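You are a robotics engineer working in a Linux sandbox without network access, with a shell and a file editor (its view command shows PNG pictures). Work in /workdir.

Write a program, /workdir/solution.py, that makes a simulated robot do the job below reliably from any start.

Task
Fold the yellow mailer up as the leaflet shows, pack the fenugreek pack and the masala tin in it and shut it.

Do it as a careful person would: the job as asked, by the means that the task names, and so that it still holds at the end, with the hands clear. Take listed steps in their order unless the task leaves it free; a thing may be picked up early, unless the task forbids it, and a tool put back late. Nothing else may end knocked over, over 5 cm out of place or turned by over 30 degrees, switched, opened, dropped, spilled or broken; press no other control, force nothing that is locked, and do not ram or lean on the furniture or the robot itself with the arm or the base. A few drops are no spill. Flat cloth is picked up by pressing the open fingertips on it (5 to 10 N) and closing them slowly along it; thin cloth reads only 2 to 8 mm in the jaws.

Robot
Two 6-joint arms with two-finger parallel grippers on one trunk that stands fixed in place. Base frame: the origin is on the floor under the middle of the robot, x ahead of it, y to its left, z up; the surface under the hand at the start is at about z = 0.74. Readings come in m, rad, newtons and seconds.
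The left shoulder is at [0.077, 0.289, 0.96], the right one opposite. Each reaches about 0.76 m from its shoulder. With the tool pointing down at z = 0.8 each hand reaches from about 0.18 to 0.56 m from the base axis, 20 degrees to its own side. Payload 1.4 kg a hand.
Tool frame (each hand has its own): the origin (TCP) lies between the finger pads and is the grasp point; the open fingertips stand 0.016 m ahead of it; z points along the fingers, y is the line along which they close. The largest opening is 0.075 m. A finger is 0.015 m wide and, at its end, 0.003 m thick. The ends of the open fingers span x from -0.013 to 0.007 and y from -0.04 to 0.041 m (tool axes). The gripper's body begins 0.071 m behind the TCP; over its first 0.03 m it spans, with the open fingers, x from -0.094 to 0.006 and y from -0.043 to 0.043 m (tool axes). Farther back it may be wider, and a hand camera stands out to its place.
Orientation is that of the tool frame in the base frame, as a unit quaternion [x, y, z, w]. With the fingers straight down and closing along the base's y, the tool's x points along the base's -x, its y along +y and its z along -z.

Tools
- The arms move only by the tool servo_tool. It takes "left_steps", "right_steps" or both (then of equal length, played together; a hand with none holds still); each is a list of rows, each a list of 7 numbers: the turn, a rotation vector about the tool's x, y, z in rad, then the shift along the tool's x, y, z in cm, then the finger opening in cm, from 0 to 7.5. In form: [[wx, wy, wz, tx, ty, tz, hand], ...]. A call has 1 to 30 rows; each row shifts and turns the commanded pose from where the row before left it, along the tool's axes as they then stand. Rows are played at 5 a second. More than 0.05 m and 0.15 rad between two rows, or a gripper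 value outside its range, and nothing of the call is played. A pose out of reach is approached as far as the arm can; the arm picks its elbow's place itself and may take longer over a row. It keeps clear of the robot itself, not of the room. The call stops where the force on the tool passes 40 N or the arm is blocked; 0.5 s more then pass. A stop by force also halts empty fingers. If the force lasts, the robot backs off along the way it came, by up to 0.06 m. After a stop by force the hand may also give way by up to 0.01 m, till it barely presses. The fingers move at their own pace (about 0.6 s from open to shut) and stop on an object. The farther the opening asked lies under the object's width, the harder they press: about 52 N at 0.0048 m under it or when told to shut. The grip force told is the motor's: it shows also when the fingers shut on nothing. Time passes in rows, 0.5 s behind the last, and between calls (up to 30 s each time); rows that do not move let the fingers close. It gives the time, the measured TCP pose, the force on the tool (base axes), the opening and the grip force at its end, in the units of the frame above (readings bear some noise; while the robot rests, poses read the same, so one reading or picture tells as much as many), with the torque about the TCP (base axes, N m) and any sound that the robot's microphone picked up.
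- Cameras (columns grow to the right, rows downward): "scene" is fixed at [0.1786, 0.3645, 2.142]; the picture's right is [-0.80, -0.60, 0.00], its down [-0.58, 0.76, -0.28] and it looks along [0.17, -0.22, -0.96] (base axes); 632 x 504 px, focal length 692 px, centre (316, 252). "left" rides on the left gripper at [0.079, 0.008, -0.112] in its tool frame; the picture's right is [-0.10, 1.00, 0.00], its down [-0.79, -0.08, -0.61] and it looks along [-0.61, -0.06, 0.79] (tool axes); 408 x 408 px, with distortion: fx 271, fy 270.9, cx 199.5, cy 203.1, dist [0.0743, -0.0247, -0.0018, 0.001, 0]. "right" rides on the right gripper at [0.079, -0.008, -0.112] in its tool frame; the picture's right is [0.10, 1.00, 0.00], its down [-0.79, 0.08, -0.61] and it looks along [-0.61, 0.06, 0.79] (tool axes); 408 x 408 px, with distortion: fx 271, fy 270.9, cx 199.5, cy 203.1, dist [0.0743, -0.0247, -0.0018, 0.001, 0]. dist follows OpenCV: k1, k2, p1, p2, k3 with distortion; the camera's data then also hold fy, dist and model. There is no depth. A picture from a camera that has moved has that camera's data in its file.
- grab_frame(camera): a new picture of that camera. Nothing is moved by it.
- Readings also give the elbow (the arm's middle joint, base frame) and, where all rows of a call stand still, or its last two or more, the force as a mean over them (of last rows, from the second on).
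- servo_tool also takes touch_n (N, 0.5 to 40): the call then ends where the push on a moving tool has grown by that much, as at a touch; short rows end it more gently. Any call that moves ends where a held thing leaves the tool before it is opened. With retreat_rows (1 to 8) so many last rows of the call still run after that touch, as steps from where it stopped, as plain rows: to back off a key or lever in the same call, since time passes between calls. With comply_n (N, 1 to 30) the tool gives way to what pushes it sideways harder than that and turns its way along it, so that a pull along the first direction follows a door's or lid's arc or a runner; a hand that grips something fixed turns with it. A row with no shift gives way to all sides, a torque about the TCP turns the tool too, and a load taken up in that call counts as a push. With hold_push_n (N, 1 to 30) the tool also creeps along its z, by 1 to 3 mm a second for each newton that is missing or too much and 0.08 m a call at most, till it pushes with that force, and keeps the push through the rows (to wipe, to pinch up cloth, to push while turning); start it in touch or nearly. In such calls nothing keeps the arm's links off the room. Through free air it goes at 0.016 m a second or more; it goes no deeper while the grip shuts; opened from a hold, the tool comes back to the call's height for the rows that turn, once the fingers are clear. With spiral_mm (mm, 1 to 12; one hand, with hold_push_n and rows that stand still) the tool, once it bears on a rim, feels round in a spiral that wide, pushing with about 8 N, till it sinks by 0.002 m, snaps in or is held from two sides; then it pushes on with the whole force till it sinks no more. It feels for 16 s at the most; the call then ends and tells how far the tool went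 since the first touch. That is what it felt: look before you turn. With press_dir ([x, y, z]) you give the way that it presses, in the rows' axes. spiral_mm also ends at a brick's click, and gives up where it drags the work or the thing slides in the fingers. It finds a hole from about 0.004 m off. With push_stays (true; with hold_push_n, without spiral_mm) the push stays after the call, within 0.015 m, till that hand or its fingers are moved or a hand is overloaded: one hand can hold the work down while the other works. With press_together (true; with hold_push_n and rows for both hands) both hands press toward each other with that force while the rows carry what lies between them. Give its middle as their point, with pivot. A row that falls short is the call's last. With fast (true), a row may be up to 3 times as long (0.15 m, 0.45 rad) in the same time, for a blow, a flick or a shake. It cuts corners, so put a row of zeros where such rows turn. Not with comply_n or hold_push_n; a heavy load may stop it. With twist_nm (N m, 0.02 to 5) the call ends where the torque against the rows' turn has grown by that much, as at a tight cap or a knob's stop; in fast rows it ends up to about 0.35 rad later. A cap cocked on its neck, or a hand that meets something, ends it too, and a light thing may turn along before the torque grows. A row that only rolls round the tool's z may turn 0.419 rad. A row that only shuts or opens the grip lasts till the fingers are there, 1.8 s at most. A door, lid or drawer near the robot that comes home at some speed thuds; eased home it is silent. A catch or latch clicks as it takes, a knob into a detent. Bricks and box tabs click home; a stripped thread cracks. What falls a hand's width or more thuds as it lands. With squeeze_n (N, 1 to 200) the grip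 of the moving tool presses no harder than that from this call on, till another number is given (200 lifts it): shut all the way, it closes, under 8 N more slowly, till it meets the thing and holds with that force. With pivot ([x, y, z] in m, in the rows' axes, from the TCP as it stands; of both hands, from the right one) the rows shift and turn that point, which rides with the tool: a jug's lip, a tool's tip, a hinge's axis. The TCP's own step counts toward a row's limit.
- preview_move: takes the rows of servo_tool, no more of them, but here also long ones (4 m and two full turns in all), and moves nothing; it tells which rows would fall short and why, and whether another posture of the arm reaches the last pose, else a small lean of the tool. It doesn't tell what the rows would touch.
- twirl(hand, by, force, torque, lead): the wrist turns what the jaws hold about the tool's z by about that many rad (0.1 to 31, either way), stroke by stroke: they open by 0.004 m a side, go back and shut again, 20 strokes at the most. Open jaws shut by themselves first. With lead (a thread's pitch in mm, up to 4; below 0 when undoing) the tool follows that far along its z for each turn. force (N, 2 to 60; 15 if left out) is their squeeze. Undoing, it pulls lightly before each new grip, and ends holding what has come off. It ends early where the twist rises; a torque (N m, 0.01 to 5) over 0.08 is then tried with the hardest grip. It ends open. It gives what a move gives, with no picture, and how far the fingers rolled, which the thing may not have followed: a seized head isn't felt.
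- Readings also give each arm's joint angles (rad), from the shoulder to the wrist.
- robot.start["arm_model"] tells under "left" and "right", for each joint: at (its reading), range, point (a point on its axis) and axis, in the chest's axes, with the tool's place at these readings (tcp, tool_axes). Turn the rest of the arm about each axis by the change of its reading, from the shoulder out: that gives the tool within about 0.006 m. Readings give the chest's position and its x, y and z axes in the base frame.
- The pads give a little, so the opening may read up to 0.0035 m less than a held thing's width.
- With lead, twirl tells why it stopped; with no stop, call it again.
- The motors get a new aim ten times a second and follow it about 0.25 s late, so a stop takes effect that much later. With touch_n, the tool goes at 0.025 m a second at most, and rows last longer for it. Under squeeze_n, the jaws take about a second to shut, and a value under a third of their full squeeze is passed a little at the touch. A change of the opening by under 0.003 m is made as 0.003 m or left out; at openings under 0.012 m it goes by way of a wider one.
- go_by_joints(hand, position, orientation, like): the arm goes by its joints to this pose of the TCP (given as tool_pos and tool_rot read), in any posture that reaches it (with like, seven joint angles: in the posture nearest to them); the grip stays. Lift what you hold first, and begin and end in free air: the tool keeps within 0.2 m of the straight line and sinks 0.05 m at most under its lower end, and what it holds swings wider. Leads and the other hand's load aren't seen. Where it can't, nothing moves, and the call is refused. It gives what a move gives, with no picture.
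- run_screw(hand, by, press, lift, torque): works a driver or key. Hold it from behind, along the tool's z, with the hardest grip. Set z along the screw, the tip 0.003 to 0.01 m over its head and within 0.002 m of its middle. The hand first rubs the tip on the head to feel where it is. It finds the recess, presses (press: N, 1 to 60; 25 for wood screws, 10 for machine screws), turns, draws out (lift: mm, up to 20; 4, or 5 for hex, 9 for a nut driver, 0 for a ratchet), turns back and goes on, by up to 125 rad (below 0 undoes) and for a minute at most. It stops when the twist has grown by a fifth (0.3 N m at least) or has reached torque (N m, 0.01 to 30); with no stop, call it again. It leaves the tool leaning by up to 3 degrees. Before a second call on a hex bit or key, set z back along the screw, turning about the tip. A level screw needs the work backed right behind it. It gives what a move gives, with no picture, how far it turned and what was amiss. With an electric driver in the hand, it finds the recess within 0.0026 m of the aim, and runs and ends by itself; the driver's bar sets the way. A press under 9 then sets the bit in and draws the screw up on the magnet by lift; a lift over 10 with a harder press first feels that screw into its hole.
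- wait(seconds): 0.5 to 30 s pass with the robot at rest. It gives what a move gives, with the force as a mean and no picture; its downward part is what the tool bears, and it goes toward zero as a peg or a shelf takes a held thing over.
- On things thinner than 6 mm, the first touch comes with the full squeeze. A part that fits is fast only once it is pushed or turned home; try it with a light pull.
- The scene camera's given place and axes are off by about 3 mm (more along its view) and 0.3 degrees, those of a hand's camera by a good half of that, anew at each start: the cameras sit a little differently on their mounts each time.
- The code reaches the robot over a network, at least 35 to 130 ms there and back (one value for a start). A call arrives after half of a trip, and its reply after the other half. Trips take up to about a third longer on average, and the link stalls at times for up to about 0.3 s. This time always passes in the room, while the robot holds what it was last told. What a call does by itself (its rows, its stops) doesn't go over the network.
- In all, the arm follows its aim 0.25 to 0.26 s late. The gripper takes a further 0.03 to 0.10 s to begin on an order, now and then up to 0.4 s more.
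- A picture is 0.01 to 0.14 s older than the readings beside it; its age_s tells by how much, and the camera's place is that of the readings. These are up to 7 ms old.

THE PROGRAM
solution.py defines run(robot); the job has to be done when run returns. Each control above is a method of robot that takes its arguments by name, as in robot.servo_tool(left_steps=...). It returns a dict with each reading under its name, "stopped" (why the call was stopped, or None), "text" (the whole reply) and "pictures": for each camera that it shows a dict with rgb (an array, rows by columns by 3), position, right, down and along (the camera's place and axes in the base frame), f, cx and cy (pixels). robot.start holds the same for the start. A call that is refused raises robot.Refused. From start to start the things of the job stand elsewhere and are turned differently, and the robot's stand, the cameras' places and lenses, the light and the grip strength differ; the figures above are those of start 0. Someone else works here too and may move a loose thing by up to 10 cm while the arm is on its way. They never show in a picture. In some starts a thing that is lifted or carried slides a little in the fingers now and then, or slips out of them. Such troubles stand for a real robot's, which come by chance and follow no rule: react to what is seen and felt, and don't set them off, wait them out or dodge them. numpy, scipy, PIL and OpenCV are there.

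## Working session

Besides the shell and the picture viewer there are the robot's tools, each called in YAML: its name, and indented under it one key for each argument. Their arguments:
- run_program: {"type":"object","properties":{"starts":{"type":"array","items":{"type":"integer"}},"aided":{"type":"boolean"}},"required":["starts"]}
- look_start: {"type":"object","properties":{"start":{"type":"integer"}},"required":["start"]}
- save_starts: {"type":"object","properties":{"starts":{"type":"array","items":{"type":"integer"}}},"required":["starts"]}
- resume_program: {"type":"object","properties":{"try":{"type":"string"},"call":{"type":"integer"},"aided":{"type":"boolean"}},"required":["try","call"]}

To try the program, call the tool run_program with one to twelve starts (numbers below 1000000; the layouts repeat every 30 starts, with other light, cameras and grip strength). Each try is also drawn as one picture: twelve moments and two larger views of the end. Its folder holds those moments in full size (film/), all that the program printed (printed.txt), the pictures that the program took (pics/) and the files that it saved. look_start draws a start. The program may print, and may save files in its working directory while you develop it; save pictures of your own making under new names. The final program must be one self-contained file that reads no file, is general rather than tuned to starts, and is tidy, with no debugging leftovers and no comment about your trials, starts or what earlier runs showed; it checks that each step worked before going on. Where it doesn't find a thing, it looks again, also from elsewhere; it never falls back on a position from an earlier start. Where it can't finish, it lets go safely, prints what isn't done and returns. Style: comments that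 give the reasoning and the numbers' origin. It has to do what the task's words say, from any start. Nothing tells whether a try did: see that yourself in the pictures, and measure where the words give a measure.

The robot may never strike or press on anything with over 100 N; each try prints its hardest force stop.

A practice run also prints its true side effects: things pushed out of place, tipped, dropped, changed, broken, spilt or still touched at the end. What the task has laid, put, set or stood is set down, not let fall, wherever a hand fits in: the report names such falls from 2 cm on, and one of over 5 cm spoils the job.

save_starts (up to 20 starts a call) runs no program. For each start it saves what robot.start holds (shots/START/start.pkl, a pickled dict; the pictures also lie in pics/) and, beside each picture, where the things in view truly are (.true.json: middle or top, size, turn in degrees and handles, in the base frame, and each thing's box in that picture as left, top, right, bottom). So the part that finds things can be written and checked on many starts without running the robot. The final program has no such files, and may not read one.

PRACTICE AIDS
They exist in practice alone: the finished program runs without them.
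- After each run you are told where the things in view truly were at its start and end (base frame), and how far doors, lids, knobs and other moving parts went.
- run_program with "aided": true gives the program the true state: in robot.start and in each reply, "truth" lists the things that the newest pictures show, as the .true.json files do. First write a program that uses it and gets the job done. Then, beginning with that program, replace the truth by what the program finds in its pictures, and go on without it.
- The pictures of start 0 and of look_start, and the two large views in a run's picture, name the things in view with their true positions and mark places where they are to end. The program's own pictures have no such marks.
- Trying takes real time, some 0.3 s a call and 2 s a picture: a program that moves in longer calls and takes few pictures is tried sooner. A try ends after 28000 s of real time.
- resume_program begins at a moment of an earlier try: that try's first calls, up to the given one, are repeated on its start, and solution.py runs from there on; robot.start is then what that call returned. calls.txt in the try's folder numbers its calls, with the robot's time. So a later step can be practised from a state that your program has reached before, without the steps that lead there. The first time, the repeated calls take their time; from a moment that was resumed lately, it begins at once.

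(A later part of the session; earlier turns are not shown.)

```bash
cd /workdir; sed -n 1,300p src/e_job.py
```

```text
# ---------------------------------------------------------------- the job
FRONT, BACK = 'front wall', 'back wall'
WINGS = ('left wing', 'right wing')
SIDEWAYS = [(s * a, b) for s in (-1, 1) for a in (35, 45, 55, 65, 75) for b in (-20, -10, 0, 10, 20, 30)]
FLOOR_SPOTS = [(u, v, 0) for u in (-80, -40, 0, 40, 80) for v in (-30, 0, 25)]
WALL_SPOTS = [(u, v, 0) for u in (-158, 158) for v in (-25, 0, 20)]
PLACES = np.array([(x, y, yaw) for x in (*range(270, 320, 10), *range(320, 490, 20)) for y in range(-80, 410, 40) for yaw in range(-135, -50, 10)], float)
LID_SPOTS = [(side + ' wing', (s * 138, 200), (s * 130, 200)) for side, s in SIGN.items()] + [('flap', (u, 265)) for u in (-78, 78)]
HOME = np.array([400, 190, -113])


PERCHES = lattice((100, -520, 960), (460, 680, 1140), 60)


def aimed(eyes, target, roll):
    """Tool poses that put the camera at these places and the target into the free upper half of its picture."""
    along = unit(target - eyes)
    level = unit(np.cross(Z, along))
    axes = np.stack([np.cross(level, along), level, along], -1) @ spin(Z, np.radians(roll)) @ spin(Y, np.radians(17))
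    return frame(axes, eyes) @ shift((-79, 0, 112))


class Job(Sight):
    def perch(self, hand, boxes, far=400, watch=None, shun=None):
        """Send a hand to wait beside the box, with its camera on it, out of the scene camera's way and clear of the
        postures that the other arm is to take."""
        points = np.vstack([moved(box, cloud(self.angles)[::20]) for box in boxes])
        target, watch = moved(boxes[-1], (0, 45, 20)), points if watch is None else watch
        poses = np.vstack([aimed(PERCHES, target, roll) for roll in (-40, 0, 40, 140, 180, 220)])
        q, margin = hand.roughly(poses)
        good = (margin > 0.15) & (trunk_gap(poses) > 25)
        poses, q = poses[good], q[good]
        hull, links = moved(poses, HULL), bones(forward(hand.side, q)[1])
        near = cKDTree(points).query(hull[:, ::3])[0].min(-1)
        arm = np.concatenate([links[:, 3:], moved(poses, BLOCKS.mean(1)), poses[:, None, :3, 3]], 1) - self.eye
        aside = np.sqrt(np.maximum((arm ** 2).sum(-1)[..., None] - (arm @ unit(watch - self.eye).T) ** 2, 0)).min(1)
        sight = moved(poses, (79, 0, -112)) - target
        cost = 12 * (aside < 65).mean(1) + abs(np.linalg.norm(sight, axis=1) - far) / 80 + abs(unit(sight)[:, 2] - 0.62) * 4 \
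            + np.maximum(150 - near, 0) / 25 + joint_distance(q, hand.goal) / 600 \
            + np.maximum((poses[:, 1, 3] - target[1]) * SIGN[hand.side] + 100, 0) / 10 \
            + 99 * ((self.ground.above(hull).min(-1) < 30) | (hull[..., 2].min(-1) < TABLE + 60) | (links[..., 1].min(-1) < -560))
        best = np.argsort(cost)[:300]
        others = [self.hands[other(hand.side)].q, *([] if shun is None else shun)]
        gap = np.min([arms_gap(hand.side, q[best], one) for one in others], 0)
        best = best[(cost[best] + np.maximum(70 - gap, 0) / 5).argmin()]
        if joint_distance(q[best], hand.goal) > 30:
            self.travel(hand, poses[best], 75)

    def review(self):
        """Both hands aside, the one that lies on top first, and a look with all three cameras."""
        for hand in sorted(self.hands.values(), key=lambda hand: -hand.pose()[2, 3]):
            self.perch(hand, [self.box])
        self.survey()

    def get_bearings(self):
        """Find the blank and what stands around it, with both arms far out of the picture."""
        self.eye = camera_pose(self.robot.start['pictures']['scene'])[:3, 3]
        for wide in (False, True):
            if wide:
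                for hand in sorted(self.hands.values(), key=lambda hand: -abs(hand.pose()[1, 3])):
                    self.perch(hand, [self.box], 560, flat(lattice((230, -420), (700, 520), 60)) + TABLE * Z)
            view = self.view('scene')
            self.box = lying(*find_blank(view)[1])
            self.ground = Ground(view, self.box, [find_item(view, name)[1] for name in ITEMS])
        self.review()

    def plan(self, work, hold=None, drags=2):
        """Choose hand and ways.  Where the box lies badly for all of them, it is first drawn to a better place."""
        for attempt in range(drags + 1):
            best = choose(self.hands, self.box, self.ground, work, hold)
            if attempt == drags or (best and best[0] > work.merit.max() + (hold.merit.max() - 1.3 if hold else 0) + 0.5):
                break
            haul = None
            with suppress(Trouble):
                haul = self.better_place(work, hold, best[0] + 0.45 if best else -9)
            if haul is None:
                break
            self.drag(*haul)
        if best is None:
            raise Trouble('no way to get at it')
        note('plan %.2f %s room %.0f' % (best[0], best[1], work.room[best[2]]), hold and self.tell(hold.poses[best[3], 0]), self.tell(work.poses[best[2], 1]))
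        _, side, i, j = best
        idle, q = self.hands[other(side)], self.hands[side].roughly(self.box @ work.poses[i])[0]
        if not hold and arms_gap(side, q, idle.q).min() < 50:
            self.perch(idle, [self.box], shun=q)
        return self.hands[side], i, j

    def better_place(self, work, hold, least):
        """(goal, hand, poses) of a haul to where the ways score better, or towards there; or None."""
        standing, start = self.angle(FRONT) >= 36, place_of(self.box)
        held = {**self.angles, FRONT: max(self.angle(FRONT), 80)}
        ways = pinch_ways(FRONT, [self.angles, held], held) if standing else \
            hold_ways([self.angles] * 2, [(0, 0, 0), (-50, 0, 0.2), (50, 0, 0.2)])
        here = {side: ways.ranked(hand, self.box, self.ground, 0.08, 999) for side, hand in self.hands.items()}
        # A fingertip pressed on the floor cannot turn the blank.
        places = PLACES if standing else np.unique(PLACES * (1, 1, 0) + start * Z, axis=0)
        places = places[self.ground.bears(lying(*places.T), self.angles)]
        toll = sum(np.linalg.norm((places - to) * (1, 1, 3), axis=1) for to in (start, HOME)) / 500
        hope = [max(work.hope(hand, lying(*place), self.ground) for hand in self.hands.values()) for place in places] - toll
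        best, worth = None, -9
        for i in np.argsort(-hope)[:20]:
            found = choose(self.hands, lying(*places[i]), self.ground, work, hold, 0.13)
            for share in (1, 0.7, 0.4) if found and found[0] > least else ():
                goal, value = start + (places[i] - start) * share, found[0] - toll[i] - 3 * (1 - share)
                if value > worth and abs(goal - start).max() > 8 and (carrier := self.carrier(ways, here, goal)):
                    best, worth = (goal, *carrier), value
        return best

    def carrier(self, ways, here, goal):
        """The best (hand, poses) that can draw the box from where it lies to a goal, or None."""
        found, heading = [], unit(moved(inverse(self.box), lying(*goal)[:3, 3]))
        for side, hand in self.hands.items() if self.ground.bears(lying(*goal), self.angles) else ():
            there = {i: (score, q) for score, i, q in ways.ranked(hand, lying(*goal), self.ground, 0.08, 999)}
            # A pressed finger that points the way it goes digs in.
            found += [(score + there[i][0] - ways.press / 4 * max(ways.poses[i, 0, :3, 2] @ heading, 0), side, i)
                      for score, i, q in here[side] if i in there and abs(q - there[i][1]).max() < 2]
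        return found and (self.hands[max(found)[1]], ways.poses[max(found)[2]])

    def drag(self, goal, hand, poses):
        """Draw the box over the table: by a wall that stands up, else by a fingertip pressed on its floor."""
        note('drag', place_of(self.box), goal)
        ends, pinned = np.array([self.box, lying(*goal)]), len(poses) == 1
        self.perch(self.hands[other(hand.side)], ends, shun=hand.roughly(ends @ poses[-1])[0])
        self.brace(hand, poses, 12 if pinned else 0)
        steps = [inverse(self.box) @ lying(*p) for p in np.linspace(place_of(self.box), goal, 4)]
        force = 7 * unit(steps[-1][:3, 3]) - 12 * Z if pinned else NO_FORCE
        self.move(hand, [(step @ poses[-1], 0, force) for step in steps], step=16, swing=0.06)
        self.box = lying(*goal)
        self.unbrace(hand)
        self.review()

    def pinch(self, hand, near, held, force=NO_FORCE):
        self.move(hand, [near], step=15, hold=1)
        self.move(hand, [(near, 16), (held, 0, force)], step=5, hold=4, squeeze_n=40)
        if hand.width < 1:
            raise Trouble('the jaws shut on nothing')

    def let_go(self, hand, pose):
        self.move(hand, [(pose, 26)] * 4 + [pose @ shift(-45 * Z)], hold=0)

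    def brace(self, hand, poses, press=None):
        """Take hold of the box: one pose pins it to the table, several grip its front wall."""
        self.holds[hand.side] = poses
        if len(poses) == 1:
            self.travel(hand, self.box @ shift(25 * Z) @ poses[0], 0)
            self.move(hand, [shift(8 * Z) @ poses[0], poses[0]], hold=1)
            self.move(hand, [(poses[0], None, -part * (press or 16) * Z) for part in (0.3, 0.6, 1)])
        else:
            self.travel(hand, self.box @ poses[0], 44)
            self.look(hand)
            self.pinch(hand, poses[1], poses[2], -(10 if press is None else press) * Z)

    def unbrace(self, hand):
        poses, pose = self.holds.pop(hand.side), self.at(hand)
        if len(poses) == 1:
            self.move(hand, [(pose, None, -8 * Z), pose, shift(20 * Z) @ pose], hold=0)
        else:
            self.let_go(hand, poses[2])

    def engage(self, hand, bite, tilt, press):
        """Press the open fingertips down and shut the jaws slowly.  Tells whether they hold the card by two edges."""
        down = bite.pose(tilt)
        self.move(hand, [down, (down, None, -3 * Z)], hold=1)
        self.move(hand, [(down, None, -press * part * Z) for part in (0.5, 1)], hold=1)
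        widths = np.arange(bite.span - bite.slack - 4.5, max(hand.width - 2, bite.span), 3)[::-1]
        self.move(hand, [(down, width, -press * Z) for width in widths], hold=2, squeeze_n=28)
        return hand.width > bite.span - bite.slack

    def bite(self, name, places, touching):
        tilts = {tilt: bite_ways(name, self.angles, places, touching, tilt) for tilt in (62, 52, 42)}
        self.plan(tilts[42])
        most = next((tilt for tilt in (62, 52) if (choose(self.hands, self.box, self.ground, tilts[tilt]) or [-9])[0] > 0.9), 42)
        hand, i, _ = self.plan(tilts[most], drags=0)
        bite = tilts[most].details[i]
        self.travel(hand, self.box @ bite.pose(bite.first, 28), 75)
        for more, press in ((-0.5, 18), (1.5, 22), (-2, 18), (0.5, 24)):
            self.look(hand)
            self.move(hand, [(bite.pose(bite.first + more, 9), 75)], step=20)
            self.settle(hand)
            try:
                held = self.engage(hand, bite, bite.first + more, press)
            except Trouble as trouble:
                note(trouble)
                held = self.engage(hand, bite, bite.first + more, 13)
            note(' engaged', more, '%.1f of %.1f' % (hand.width, bite.span))
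            if held:
                with suppress(Slip):
                    self.move(hand, [(bite.pose(tilt), None, -15 * Z) for tilt in np.linspace(bite.first, most, 7)[1:]], swing=0.045, hold=0, squeeze_n=28)
                note(' levered', most, '%.1f' % hand.width)
                if hand.width > bite.span - bite.slack - 1.5:
                    break
            # The inner finger may stick in the cut: the outer one, now on top of the card, levers it out.
            self.move(hand, [(bite.pose(0), bite.span - 10, -6 * Z), (bite.pose(-9, 4), None, -10 * Z), bite.pose(-9, 8), (bite.pose(0, 28), 75)], hold=0)
        else:
            raise Trouble('the jaws got no hold')
        self.wait(5)
        back = bite.pose(most - 24)
        self.move(hand, [(back, None, -6 * Z)], swing=0.07, hold=0, squeeze_n=28)
        self.move(hand, [back, (back, hand.width + 4)], hold=2)
        self.move(hand, [back @ shift(-14 * Z), (bite.pose(most - 30, 45), 75)], hold=0)
        self.review()

    def fold(self, name, changes, entry, also, holds, dwell, back, press=0):
        """Pinch a panel and carry it through these changes of the creases, then part of the way back."""
        path = [dict(self.angles)] + [{**self.angles, **change} for change in changes]
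        entry = {**self.angles, **entry}
        work = pinch_ways(name, path, entry, also)
        hold = holds and holds(path)
        hand, i, j = self.plan(work, hold)
        helper = self.hands[other(hand.side)]
        if hold:
            self.brace(helper, hold.poses[j])
        self.travel(hand, self.box @ work.poses[i, 0], 44)
        self.look(hand)
        self.pinch(hand, *work.poses[i, 1:3], -press * Z)
        parts = np.linspace(0, 1, 13)
        arc = [folded(between([entry] + path[1:], part))[INDEX[name]] @ work.details[i] for part in parts]
        self.move(hand, [(pose, 0, -press * Z) for pose in arc[1:]], step=14)
        self.wait(dwell)
        arc = [pose for pose, part in zip(arc, parts) if part >= back][::-1]
        self.move(hand, [(pose, 0, -press / 2 * Z) for pose in arc])
        self.let_go(hand, arc[-1])
        if hold:
            self.unbrace(helper)
        self.review()

    def shove(self, hand, work, i, path, dwell, spring):
        """Push the card along a path, let the crease set, and follow it back as far as it springs."""
        self.travel(hand, self.box @ work.poses[i, 0], 0)
        self.look(hand)
        self.move(hand, [work.poses[i, 1]], step=15, hold=0)
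        span = max(abs(goal - path[0].get(name, 0)) for name, goal in path[-1].items())
        parts = np.linspace(0, 1, int(span / 8) + 2)
        arc = [pushing(path, *work.details[i], part) for part in parts]
        self.move(hand, arc, step=14)
        self.wait(dwell)
        back = [pose for pose, part in zip(arc, parts) if (1 - part) * span < spring + 15][::-1]
        self.move(hand, back + [back[-1] @ shift(-45 * Z)], hold=0)

    def push(self, changes, spots, holds, dwell, touching=(), spring=65, sways=((0, 0),), leans=LEANS):
        path = [dict(self.angles)] + [{**self.angles, **change} for change in changes]
        work, hold = push_ways(path, spots, touching, sways, leans), holds(path)
        hand, i, j = self.plan(work, hold)
        holder = self.hands[other(hand.side)]
        self.brace(holder, hold.poses[j])
        self.shove(hand, work, i, path, dwell, spring)
        self.unbrace(holder)
        self.review()

    def ear(self, side, wall, inward):
        s, name, up = SIGN[side], f'{side} {wall.split()[0]} ear', self.angles[wall]
        start = self.angles.get(name, 0)
        changes = [{name: start + (142 - start) * part, wall: up + give} for part, give in ((.25, 4), (.5, 1), (.75, -4), (1, -8))]
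        if wall == FRONT:
            spots, sways = [(name, (s * (143 - inward), -84), (s * (138 - inward), -84))], [(0, 0), (-25 * s, 0)]
        else:
            spots, sways = [(name, (s * (145 - inward), 98), (s * (142 - inward), 98))], [(-30 * s, -25), (-50 * s, -20)]
        self.push(changes, spots, pins(FLOOR_SPOTS + [(-s * 125, v, 0.5) for v in (-20, 10)]), 8, (), 60, sways)

    def beside(self, hand, ways):
        """The best way for a hand while the other one stays where it is."""
        for _, i, q in ways.ranked(hand, self.box, self.ground, 0.08):
            if arms_gap(hand.side, q, self.hands[other(hand.side)].q).min() > 15:
                return i
        raise Trouble('no way past the other arm')

    def raise_side(self, side):
        """The box is lifted by its front wall, so that a fingertip gets under the flat side wall and can push it up."""
        work = roll_ways(Roll.RAISE, side, {**self.angles, FRONT: 87})
        hold = grip_ways([self.angles] + [stage[0] for stage in work.stages[2:]])
        hand, i, j = self.plan(work, hold)
        holder, roll, grip = self.hands[other(hand.side)], work.details[i], hold.poses[j, 2]
        self.brace(holder, hold.poses[j])
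        self.angles[FRONT] = 87
        self.travel(hand, self.box @ work.poses[i, 0], 0)
        self.look(hand)
        if roll.flat:
            self.move(holder, [shift(34 * Z) @ grip], step=8, hold=0)
            self.move(hand, [work.poses[i, 0] @ shift(35 * Z)], step=15, hold=1)
            self.settle(hand)
            self.move(hand, [work.poses[i, 1]], step=10)
            self.move(holder, [grip, (grip, None, -10 * Z)], step=6, hold=0)
        self.move(hand, [roll.at(step)[:2] for step in np.linspace(0, 3, 13)], step=14)
        self.wait(4)
        back = [roll.at(step)[0] for step in np.linspace(3, 1, 5)]
        self.move(hand, back + [back[-1] @ shift(-45 * Z)], hold=0)
        self.unbrace(holder)
        self.review()

    def nudge(self, hand, change, *choices):
        """A light push on the lid while the other hand holds the box; choices: lists of spots, the better first."""
        path = [dict(self.angles), {**self.angles, **change}]
        for spots in choices:
            with suppress(Trouble):
                ways = push_ways(path, spots, (BACK, 'lid'), leans=SIDEWAYS + LEANS[::2])
                i = self.beside(hand, ways)
                break
        else:
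            raise Trouble('no way to nudge the lid')
        note('nudge', ways.details[i][0], self.tell(ways.poses[i, 1]))
```

```bash
cd /workdir; sed -n 300,530p src/e_job.py; cat dev/d_aid.py
```

```text
        note('nudge', ways.details[i][0], self.tell(ways.poses[i, 1]))
        self.shove(hand, ways, i, path, 2, 20)

    def locked(self, side):
        return self.angle(side + ' wall top', side + ' inner wall') > 165

    def roll(self, side):
        wing, second = side + ' wing', self.locked(other(side))
        lid = {BACK: 88, 'lid': 4, wing: 2} if second else {BACK: 88, 'lid': max(self.angle('lid'), 9), wing: self.angle(wing) + 4}
        work = roll_ways(Roll.OVER, side, {**self.angles, FRONT: 87, **lid})
        hold = grip_ways([self.angles] + [stage[0] for stage in work.stages[2:]])
        hand, i, j = self.plan(work, hold)
        holder, roll = self.hands[other(hand.side)], work.details[i]
        self.brace(holder, hold.poses[j])
        self.angles[FRONT] = 87
        if second:
            self.nudge(hand, {'lid': -8, wing: -18}, [(wing, (SIGN[side] * 134, v)) for v in (195, 210)])
            self.angles.update({'lid': 2, wing: 0})
        elif self.angle(BACK) < 80:
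            self.nudge(hand, {BACK: 94}, LID_SPOTS[2:], LID_SPOTS)
            self.angles[BACK] = 84
        self.travel(hand, self.box @ work.poses[i, 0], 0)
        self.look(hand)
        self.move(hand, [roll.at(step)[:2] for step in np.arange(0, 2.1, 0.2)], step=12, hold=0, squeeze_n=200)
        clicks = self.clicks
        self.insist(hand, roll, 2, 13, 20, squeeze_n=35)
        with suppress(Slip):
            self.move(hand, [roll.at(step)[:2] for step in (13.25, 13.5, 13.75)] + [(roll.at(14)[0], 0)], hold=8, squeeze_n=28)
        end = roll.at(15)[0]
        for squeeze, press in ((20, 0), (12, 12), (30, 22)):
            if self.clicks == clicks:
                with suppress(Slip):
                    self.move(hand, [(end, 0, -press * Z)], hold=5, swing=0.04, squeeze_n=squeeze)
        self.move(hand, [(end, hand.width + 20)] * 4 + [end @ shift(-75 * Z)], hold=0, squeeze_n=200)
        if self.clicks > clicks:
            top = upright(roll.heading, 0, roll.ahead, (SIGN[side] * 97.5, -10, 66))
            self.move(hand, [(shift(15 * Z) @ top, 0)] * 3)
            self.settle(hand)
            for press in (0, 8, 14, 20, 26):
                self.move(hand, [(top, 0, -press * Z)], step=8)
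            self.move(hand, [top, shift(20 * Z) @ top], hold=0)
        self.unbrace(holder)
        self.review()

    def picks(self, hand, item, size):
        """For each grip, the tool pose with the least roll that takes the item where it lies, or None."""
        found, card = [], moved(self.box, cloud(self.angles))
        for lean, flip in GRIPS:
            poses = np.array([item @ side_grip(size, lean, roll, flip) for roll in (0, 5, -5, 10, -10)])
            stops = np.stack([poses, shift(60 * Z) @ poses], 1)
            good = (hand.roughly(stops)[1].min(1) > 0.12) & (trunk_gap(stops).min(1) > 15) \
                & (self.ground.above(moved(poses, CORNERS)).min(1) > 0) & (body_gap(moved(inverse(poses), card)).min(1) > 12)
            found.append(poses[good.argmax()] if good.any() else None)
        return found

    def pack(self, name, rest):
        size = ITEMS[name][0]
        work, item = place_ways(self.angles, size, rest), self.find(name)
        work.barred = {side: np.array([pose is None for pose in self.picks(hand, item, size)])[work.details]
                       for side, hand in self.hands.items()}
        hand, i, _ = self.plan(work)
        for _ in range(4):
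            pose = self.picks(hand, item, size)[work.details[i]]
            if pose is None:
                raise Trouble(f'the {name} is out of reach')
            self.travel(hand, shift(60 * Z) @ pose, 75)
            item, before = self.find(name, hand, item), item
            if np.linalg.norm(item[:3, 3] - before[:3, 3]) < 25:
                break
        pose = inverse(self.box) @ item @ inverse(before) @ pose
        self.move(hand, [shift(25 * Z) @ pose], step=20)
        self.settle(hand)
        self.move(hand, [pose], step=10)
        self.move(hand, [(pose, size[1] - 10)], hold=6, squeeze_n=9)
        note(' holds %.1f' % hand.width)
        hand.load = moved(inverse(side_grip(size, GRIPS[work.details[i]][0], 0, GRIPS[work.details[i]][1])),
                          lattice((-size[0] / 2, -size[1] / 2, 0), (size[0] / 2, size[1] / 2, size[2]), 20))
        try:
            self.move(hand, [shift(60 * Z) @ pose], step=15, squeeze_n=9)
            if abs(hand.width - size[1]) > 6:
                raise Trouble(f'the {name} is not in the jaws')
            self.travel(hand, self.box @ work.poses[i, 0], size[1] - 10, 0.6, 9)
            self.look(hand)
            self.move(hand, [work.poses[i, 0]], squeeze_n=9)
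            self.settle(hand)
            down = work.poses[i, 2]
            self.move(hand, [shift(8 * Z) @ down], step=12, hold=1, squeeze_n=9)
            self.move(hand, [down, (down, None, -3 * Z)], step=4, squeeze_n=9)
        finally:
            hand.load = hand.load[:0]
        self.move(hand, [(down, size[1] + 8)] * 3 + [shift(15 * Z) @ work.poses[i, 0]], hold=0, squeeze_n=200)
        self.review()

    def angle(self, *names):
        return sum(self.angles.get(name, 0) for name in names)

    def work_off(self, *steps):
        """Steps are (what, due, act, tries).  The first that is due is done, till the pictures show none due.  One that
        has just failed waits for the others, which may get the box into a better place."""
        tried, failed = dict.fromkeys([step[0] for step in steps], 0), set()
        while due := [step for step in steps if step[1]()]:
            left = [step for step in due if tried[step[0]] < step[3]]
            if not left:
                raise Trouble(due[0][0])
            what, _, act, _ = min(left, key=lambda step: step[0] in failed)
            note('--', what, tried[what])
            tried[what] += 1
            try:
                self.attempt(what, act, tried[what] - 1)
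                failed.clear()
            except Trouble as trouble:
                note('TROUBLE', trouble)
                failed.add(what)
                self.back_off()

    def attempt(self, what, act, count):
        act(count)

    def back_off(self):
        """Both hands let go and draw back along their fingers."""
        for hand in sorted(self.hands.values(), key=lambda hand: hand.side in self.holds):
            if np.linalg.norm(self.at(hand)[:2, 3]) < 290:
                pose, opening = self.at(hand), 0 if hand.width < 1 else min(75, hand.width + 20)
                with suppress(Trouble):
                    self.move(hand, [pose] * 2 + [(pose, opening)] * 3 + [pose @ shift(-45 * Z)], hold=0, squeeze_n=200)
        self.holds.clear()
        self.review()

    def lift_lid(self, to, bend, holds, dwell):
        """The lid's own crease gives elastically under the push, by bend in the end."""
        self.push([{BACK: (self.angle(BACK) + to) / 2, 'lid': 0.7 * bend}, {BACK: to, 'lid': bend}], LID_SPOTS, pins(holds), dwell,
                  (BACK, 'lid'), 0.45 * to, [(0, 0), (0, -20), (0, -40)], SIDEWAYS)

    def raise_walls(self):
        angle = self.angle
        self.work_off(
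            ('back wall not lifted', lambda: angle(BACK) < 15,
             lambda _: self.bite(BACK, (-118, 118), (BACK, 'lid', 'left back ear', 'right back ear', *WINGS)), 8),
            ('lid not lifted', lambda: 15 <= angle(BACK) < 38, lambda _: self.lift_lid(102, 8, FLOOR_SPOTS, 1), 3))
        self.work_off(
            ('front wall not lifted', lambda: angle(FRONT) < 36, lambda _: self.bite(
                FRONT, (-118, 118) if angle(FRONT) < 14 else (-60, -35, 35, 60), (FRONT, 'left front ear', 'right front ear')), 10),
            ('front wall not up', lambda: 36 <= angle(FRONT) < 76, lambda attempt: self.fold(
                FRONT, [{FRONT: 140 + 2 * attempt}], {FRONT: max(80, angle(FRONT))}, (), None, 15, 0.1, 8), 3))
        self.work_off(('back wall not up', lambda: angle(BACK) < 79, lambda attempt: self.lift_lid(140 + 3 * attempt, 16, WALL_SPOTS, 30), 3))

    def fold_ears(self):
        def fold_in(side, wall):
            name = f'{side} {wall.split()[0]} ear'
            return f'{name} not in', lambda: self.angle(name) < 70, lambda attempt: self.ear(side, wall, 5 * attempt), 4

        self.work_off(*(fold_in(side, wall) for side in SIDES for wall in (FRONT, BACK)))

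    def lock_sides(self):
        def lift(side):
            return f'{side} wall not lifted', lambda: self.angle(side + ' outer wall') < 25, lambda _: self.raise_side(side), 3

        def lock(side):
            return f'{side} wall not locked', lambda: not self.locked(side), lambda _: self.roll(side), 2

        self.work_off(lift(RIGHT), lift(LEFT))
        self.work_off(lock(RIGHT), lock(LEFT))

    def fill(self):
        self.work_off((PACK + ' not packed', lambda: not self.packed(PACK), lambda _: self.pack(PACK, HALF), 3))
        self.work_off((TIN + ' not packed', lambda: not self.packed(TIN), lambda _: self.pack(TIN, HALF + 18), 3))

    def wing(self, side, to):
        s, name, lid = SIGN[side], side + ' wing', self.angle('lid')
        start = self.angle(name)
        changes = [{name: start + (to - start) * part, 'lid': lid + give} for part, give in ((.25, 8), (.5, 3), (.75, -4), (1, -9))]
        self.push(changes, [(name, (s * 139, 184), (s * 134, 184))], grip_ways, 12, (), 60, [(-30 * s, -25), (-50 * s, -20), (-45 * s, -45)])

    def crimp(self, dwell):
        """The front finger folds the flap down past the rear one, and the jaws squeeze it flat against the lid.  With
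        that grip the lid gets its own first bend."""
        lid, flap = self.angle('lid'), self.angle('flap')
        keys = [(lid, angle, -down * cos(angle) - off, spare, down, off) for angle, down, spare, off in (
            (flap, 44, 12, 8), (max(flap, 90), 43, 12, 0), (max(flap, 115), 41, 6, 0), (140, 39, 0, 0), (170, 38, 0, 0))]
        work = astride_ways(keys + [(52, *keys[-1][1:])], self.angles)
        hand, i, _ = self.plan(work)
        way = work.details[i]
        self.travel(hand, self.box @ work.poses[i, 0], way.at(0)[1])
        self.look(hand)
        self.move(hand, [way.at(0)[:2]], step=15)
        self.settle(hand)
        self.insist(hand, way, 0, 4, 12, squeeze_n=30)
        self.move(hand, [(way.at(4)[0], 0, -4 * Z)], hold=4, squeeze_n=30)
        self.move(hand, [(way.at(step)[0], 0, -6 * Z) for step in np.linspace(4, 5, 9)], squeeze_n=30)
        self.wait(dwell)
        back = way.at(4.4)[0]
        self.move(hand, [(way.at(step)[0], 0, -3 * Z) for step in (4.8, 4.6, 4.4)], hold=0, squeeze_n=30)
        self.move(hand, [(back @ shift((0, 0, -part * 12)) , 20 + part * 50) for part in np.linspace(0, 1, 5)] + [back @ shift(-65 * Z)], hold=0, squeeze_n=200)
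        self.review()

    def fold_flaps(self):
        angle = self.angle

        def fold_in(side):
            return f'{side} wing not folded', lambda: angle(side + ' wing') < 80, lambda attempt: self.wing(side, 157 + 3 * attempt), 3

        self.work_off(fold_in(RIGHT), fold_in(LEFT))
        self.work_off(('flap not bent', lambda: angle('flap') < 42, lambda _: self.fold('flap', [{'flap': 96}], {}, (), grip_ways, 8, 0.55), 2))
        self.work_off(('flap not folded', lambda: angle('flap') < 101, lambda attempt: self.crimp(25 + 20 * attempt), 2))

    def shut(self):
        lid, flap, upright_at = self.angle('lid'), max(self.angle('flap'), 108), 90 - self.angle(BACK)
        keys = [(lid, self.angle('flap'), 22, 8, 28, 8), (max(45, lid), flap, 24, 0, 25, 0), (62, flap, 24, 0, 21, 0),
                (72, 104, 24, 0, 14, 0), (82, 95, 24, 0, 5, 12), (90 + upright_at, 90, 24, 0, -3, 18)]
        work = astride_ways(keys, self.angles)
        hand, i, _ = self.plan(work)
        way, clicks = work.details[i], self.clicks
        self.travel(hand, self.box @ work.poses[i, 0], way.at(0)[1])
        self.look(hand)
        self.move(hand, [way.at(0)[:2]], step=15)
        self.settle(hand)
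        for key in np.arange(0, 5, 0.5):
            with suppress(Slip):
                self.move(hand, [(*way.at(key + more)[:2], -min(key + more, 1) * 3 * Z) for more in (0.125, 0.25, 0.375, 0.5)], step=10, hold=0, squeeze_n=10)
        end = way.at(5)[0]
        for press in (8, 14, 20):
            if self.clicks == clicks:
                self.move(hand, [(end, None, -press * Z)], hold=4)
        self.wait(5)
        self.move(hand, [end, shift(15 * Z) @ end], step=4)
        self.move(hand, [shift(110 * Z) @ end], step=15)
        self.review()
# ---- development stand-in for the sight layer: box pose and angles from the truth
import sys,os,glob,pickle; sys.path.insert(0,'/workdir')
sys.path.insert(0,'/workdir/dev')
import card as _card, vis0 as _vis
np.set_printoptions(precision=1,suppress=True,linewidth=170)
_out=open('out.txt','w'); LOG=[]
def note(*a): print(*[x for x in a if x is not None],file=_out,flush=True)
def _short(n): return ''.join(w[0] for w in n.split()).upper()
def _old(n): return {'flap':'TF','floor':'B'}.get(n,_short(n.replace('wing','lid wing')))
class Spy:
    def __init__(s,robot): s.r=robot; s.start=robot.start; s.Refused=robot.Refused; s.n=0; s.ang={}; s.things={}; s.box=None; s.tilt=None; s.take(robot.start); s.last=robot.start
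    def take(s,r):
        for t in r.get('truth',[]):
            k=t['name'].replace('yellow mailer ','').replace('lid wing','wing').replace('tuck ',''); s.things[k]=t
            if 'now' in t: s.ang[k]=t['now']
            if k=='yellow mailer': s.box=lying(t['centre'][0]*1000,t['centre'][1]*1000,t['yaw']); s.tilt=t.get('tilt'); s.z=t['centre'][2]*1000
    def __getattr__(s,k):
        def call(**kw):
            r=getattr(s.r,k)(**kw); s.n+=1; s.take(r)
            if k=='grab_frame': LOG.append((s.n,kw['camera'],{a:b for a,b in s.last.items() if a!='pictures'},r,dict(s.ang),s.box))
            else:
                s.last=r; extra=[l for l in r['text'].split('\n') if not l.startswith(('t:','left_','right_','left joints','right joints','chest','stops so'))]
                if extra or r['stopped']: note(s.n,'!!',extra)
            return r
        return call
def dryview(st):
    pic=dict(st['pictures']['scene']); v=View(pic,[Hand(h,st) for h in SIDES]); box=lying(*find_blank(v)[1])
    m=cv2.dilate((v.seen<.5).astype(np.uint8),disc(6))>0; ring=v.pixels(moved(box,np.array([(-200,180,0),(200,180,0),(-160,290,0),(160,290,0),(-210,110,0),(210,110,0.)])))
    pic['rgb']=pic['rgb'].copy(); pic['rgb'][m&(v.yellow<.4)]=np.median(sample(pic['rgb'],ring[None])[0],0)
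    v=View(pic,[]); v.yellow=View(st['pictures']['scene'],[]).yellow; return v
class Sight(Rig):
    loud=True; said={}
    def keep(s):
        os.makedirs('st',exist_ok=True); d={k:v for k,v in s.__dict__.items() if k not in('robot','hands','ground')}
        if getattr(s,'dry',0): return
        if s.ground is not None and not os.path.exists('ground.pkl'+str(id(s.ground))): open('ground.pkl'+str(id(s.ground)),'w'); pickle.dump(s.ground.__dict__,open('st/ground.pkl','wb'))
        pickle.dump((d,{h:v.__dict__ for h,v in s.hands.items()},(s.robot.ang,s.robot.things)),open('st/%d.pkl'%s.robot.n,'wb'))
    def load(s,run,call,start='*'):
        d,hs,(a,t)=pickle.load(open(glob.glob('/workdir/runs/%03d_start%s'%(run,start))[0]+'/st/%d.pkl'%call,'rb')); s.__dict__.update(d)
        s.ground=Ground.__new__(Ground); s.ground.__dict__.update(pickle.load(open(glob.glob('/workdir/runs/%03d_start%s'%(run,start))[0]+'/st/ground.pkl','rb')))
        for h in hs: s.hands[h].__dict__.update(hs[h])
        s.clicks=0; s.robot.ang=dict(a); s.robot.things=t; s.robot.n=call; s.robot.box=s.box; s.robot.take(s.robot.start); s.said={}
    def tell(s,P): z=-P[:3,2]; return '[%.0f %.0f %.0f h%.0f l%.0f,%.0f]'%(*moved(P,TIP),np.degrees(np.arctan2(P[1,0],P[0,0])),np.degrees(np.arcsin(z[0])),np.degrees(np.arcsin(z[1])))
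    def news(s):
        r=s.robot; o=[]; d=place_of(inverse(s.box)@r.box)
        if abs(d).max()>1.6: o.append('B(%.0f %.0f %.0f)'%tuple(d))
        if getattr(r,'tilt',None): o.append('tilt%s'%r.tilt)
        ch={k:v for k,v in r.ang.items() if abs(v-s.said.get(k,0))>1.5}; s.said={**s.said,**ch}
        return ' '.join(o+['%s=%.0f'%(_old(k),v) for k,v in ch.items()])
    fine=0; snap=()
    def move(s,hand,stops,*a,**k):
        if s.fine and len(stops)>4 and not getattr(s,'dry',0):
            for i in range(0,len(stops),s.fine):
                s.move(hand,stops[i:i+s.fine],*a,**{**k,'hold':0})
                for c in s.snap: s.robot.grab_frame(camera=hand.side if c=='w' else c)
            return
        try: super().move(hand,stops,*a,**k)
        finally:
            s.keep(); n=s.news()
            if (s.loud and not getattr(s,'dry',0)) or ('=' in n and not getattr(s,'quiet',0)): note(s.robot.n,hand.side[0],'%.0f %.0f %.0f'%tuple(moved(s.at(hand),TIP)),'F %.0f %.0f %.0f'%tuple(hand.force@s.box[:3,:3]),'w%.0f'%hand.width,n)
    def travel(s,hand,*a,**k): n=s.robot.n; super().travel(hand,*a,**k); s.keep()
    def route(s,hand,end,opening):
        try:
            t=__import__('time').process_time(); w=super().route(hand,end,opening); t=__import__('time').process_time()-t
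            if t>2 or len(w)>4: note(' route legs',len(w),'%.1f s'%t)
            return w
        except Trouble:
            th=moved(s.box,cloud(s.angles)); th=th[th[:,2]>TABLE+4]
            for q,w in((hand.goal,hand.opening),(end,opening)):
                P,pt=hand.placed(q); loc=moved(inverse(P),th)
                note(' route',s.tell(inverse(s.box)@P),'room %.0f body %.0f finger %.0f links %.0f trunk %.0f joint %.0f arms %.0f'%(s.room(hand,q[None],cKDTree(th),np.array([w]))[0],body_gap(loc).min(),finger_gap(loc,w).min(),cKDTree(th).query(bones(pt)[6:])[0].min()-40,trunk_gap(P)+15,np.minimum(q-LOW,HIGH-q).min()*300,arms_gap(hand.side,q,s.hands[other(hand.side)].q)))
            raise
    def wait(s,t):
        super().wait(t); s.keep(); n=s.news()
        if '=' in n: note(s.robot.n,'wait',n)
    def view(s,camera):
        pic=s.robot.grab_frame(camera=camera)['pictures'][camera]
        if pic is None: return dryview(s.robot.start) if camera=='scene' else None
        LOG[-1]+=({h:dict(v.__dict__) for h,v in s.hands.items()},s.box,dict(s.angles))
        return View(pic,s.hands.values(),s.hands.get(camera))
    def survey(s):
        s.view('scene')
        if getattr(s,'dry',0): s.robot.box=s.box; s.robot.ang.update(s.angles)
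        n=s.news(); s.box=s.robot.box; s.angles={k:v for k,v in s.robot.ang.items()}
        for h in s.hands.values(): s.look(h,True)
        s.keep(); note(s.robot.n,'== t=%.0f'%s.robot.last['t'],place_of(s.box),n)
    def truly(s,name):
        t=s.robot.things[name]; return shift(np.array(t['centre'])*1000-9*Z)@turn(Z,t['yaw'])
    def find(s,name,hand=None,near=None):
        v=s.view(hand.side if hand else 'scene'); T=s.truly(name)
        if hand and v is not None:
            sc,p=find_item(v,name); M=shift((p[0],p[1],T[2,3]))@turn(Z,p[2]); d=place_of(inverse(T)@M); note(' item seen %.2f'%sc,d)
            if np.hypot(*d[:2])<30: return M@turn(Z,180*(abs(d[2])>90))
        return T
    def packed(s,name):
        if getattr(s,'dry',0): return name in s.angles
        p=moved(inverse(s.box),s.truly(name)[:3,3]); return abs(p[0])<90 and abs(p[1])<60
    def look(s,hand,far=False):
        v=s.view(hand.side)
        if v is None: return
        s.box=s.robot.box; first=not hand.seats
        if hand.width>60:
            e=seat_of(v)
            if e is not None: hand.seats.append(e); hand.seat=np.median(hand.seats,axis=0); v=View(v.picture,s.hands.values(),hand)
        f=Fit([v],place_of(s.box),s.robot.ang,[.5,.5,.4]+[.5]*len(NAMES))
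        try: f.refine((40,30)*first+(24,16,10,6,4,3,2,2))
        except Trouble: note('look: nothing'); return
        e=f.error(0); C=np.linalg.inv(f.sureness)[e,e]
        if f.met.mean()>.4: hand.learn(f.x[e],C); s.keep()
        if first or f.met.mean()<.5 or abs(f.x[e][3:]).max()>6: note(s.robot.n,'look',hand.side[0],f.x[e],'%.2f of %d'%(f.met.mean(),len(f.met)),hand.seat if first else None)
    def play(s,hand,rows,*a,**k):
        super().play(hand,rows,*a,**k)
        if getattr(s,'hist',None) is not None: s.hist.append(((hand.goal-hand.q)@levers(hand.side,hand.q,TIP)@s.box[:3,:3]*1000).round().astype(int).tolist())
    def settle(s,hand,*a,**k):
        s.hist=[((hand.goal-hand.q)@levers(hand.side,hand.q,TIP)@s.box[:3,:3]*1000).round().astype(int).tolist()]; super().settle(hand,*a,**k)
        if len(s.hist)>2: note(s.robot.n,'settle',str(s.hist).replace(' ',''))
        s.hist=None
def which(g):
    from util import load
    p=[t for t in g.robot.start['truth'] if t['name']=='yellow mailer'][0]['centre'] if g.robot.start['truth'] else None
    return int(sys.argv[1]) if p is None else min(range(30),key=lambda s:min([np.linalg.norm(np.subtract(t['centre'],p)) for t in __import__('json').load(open(glob.glob('/workdir/shots/%d/pics/*scene.true.json'%s)[0]))['things'] if t['name']=='yellow mailer']+[9]))
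```

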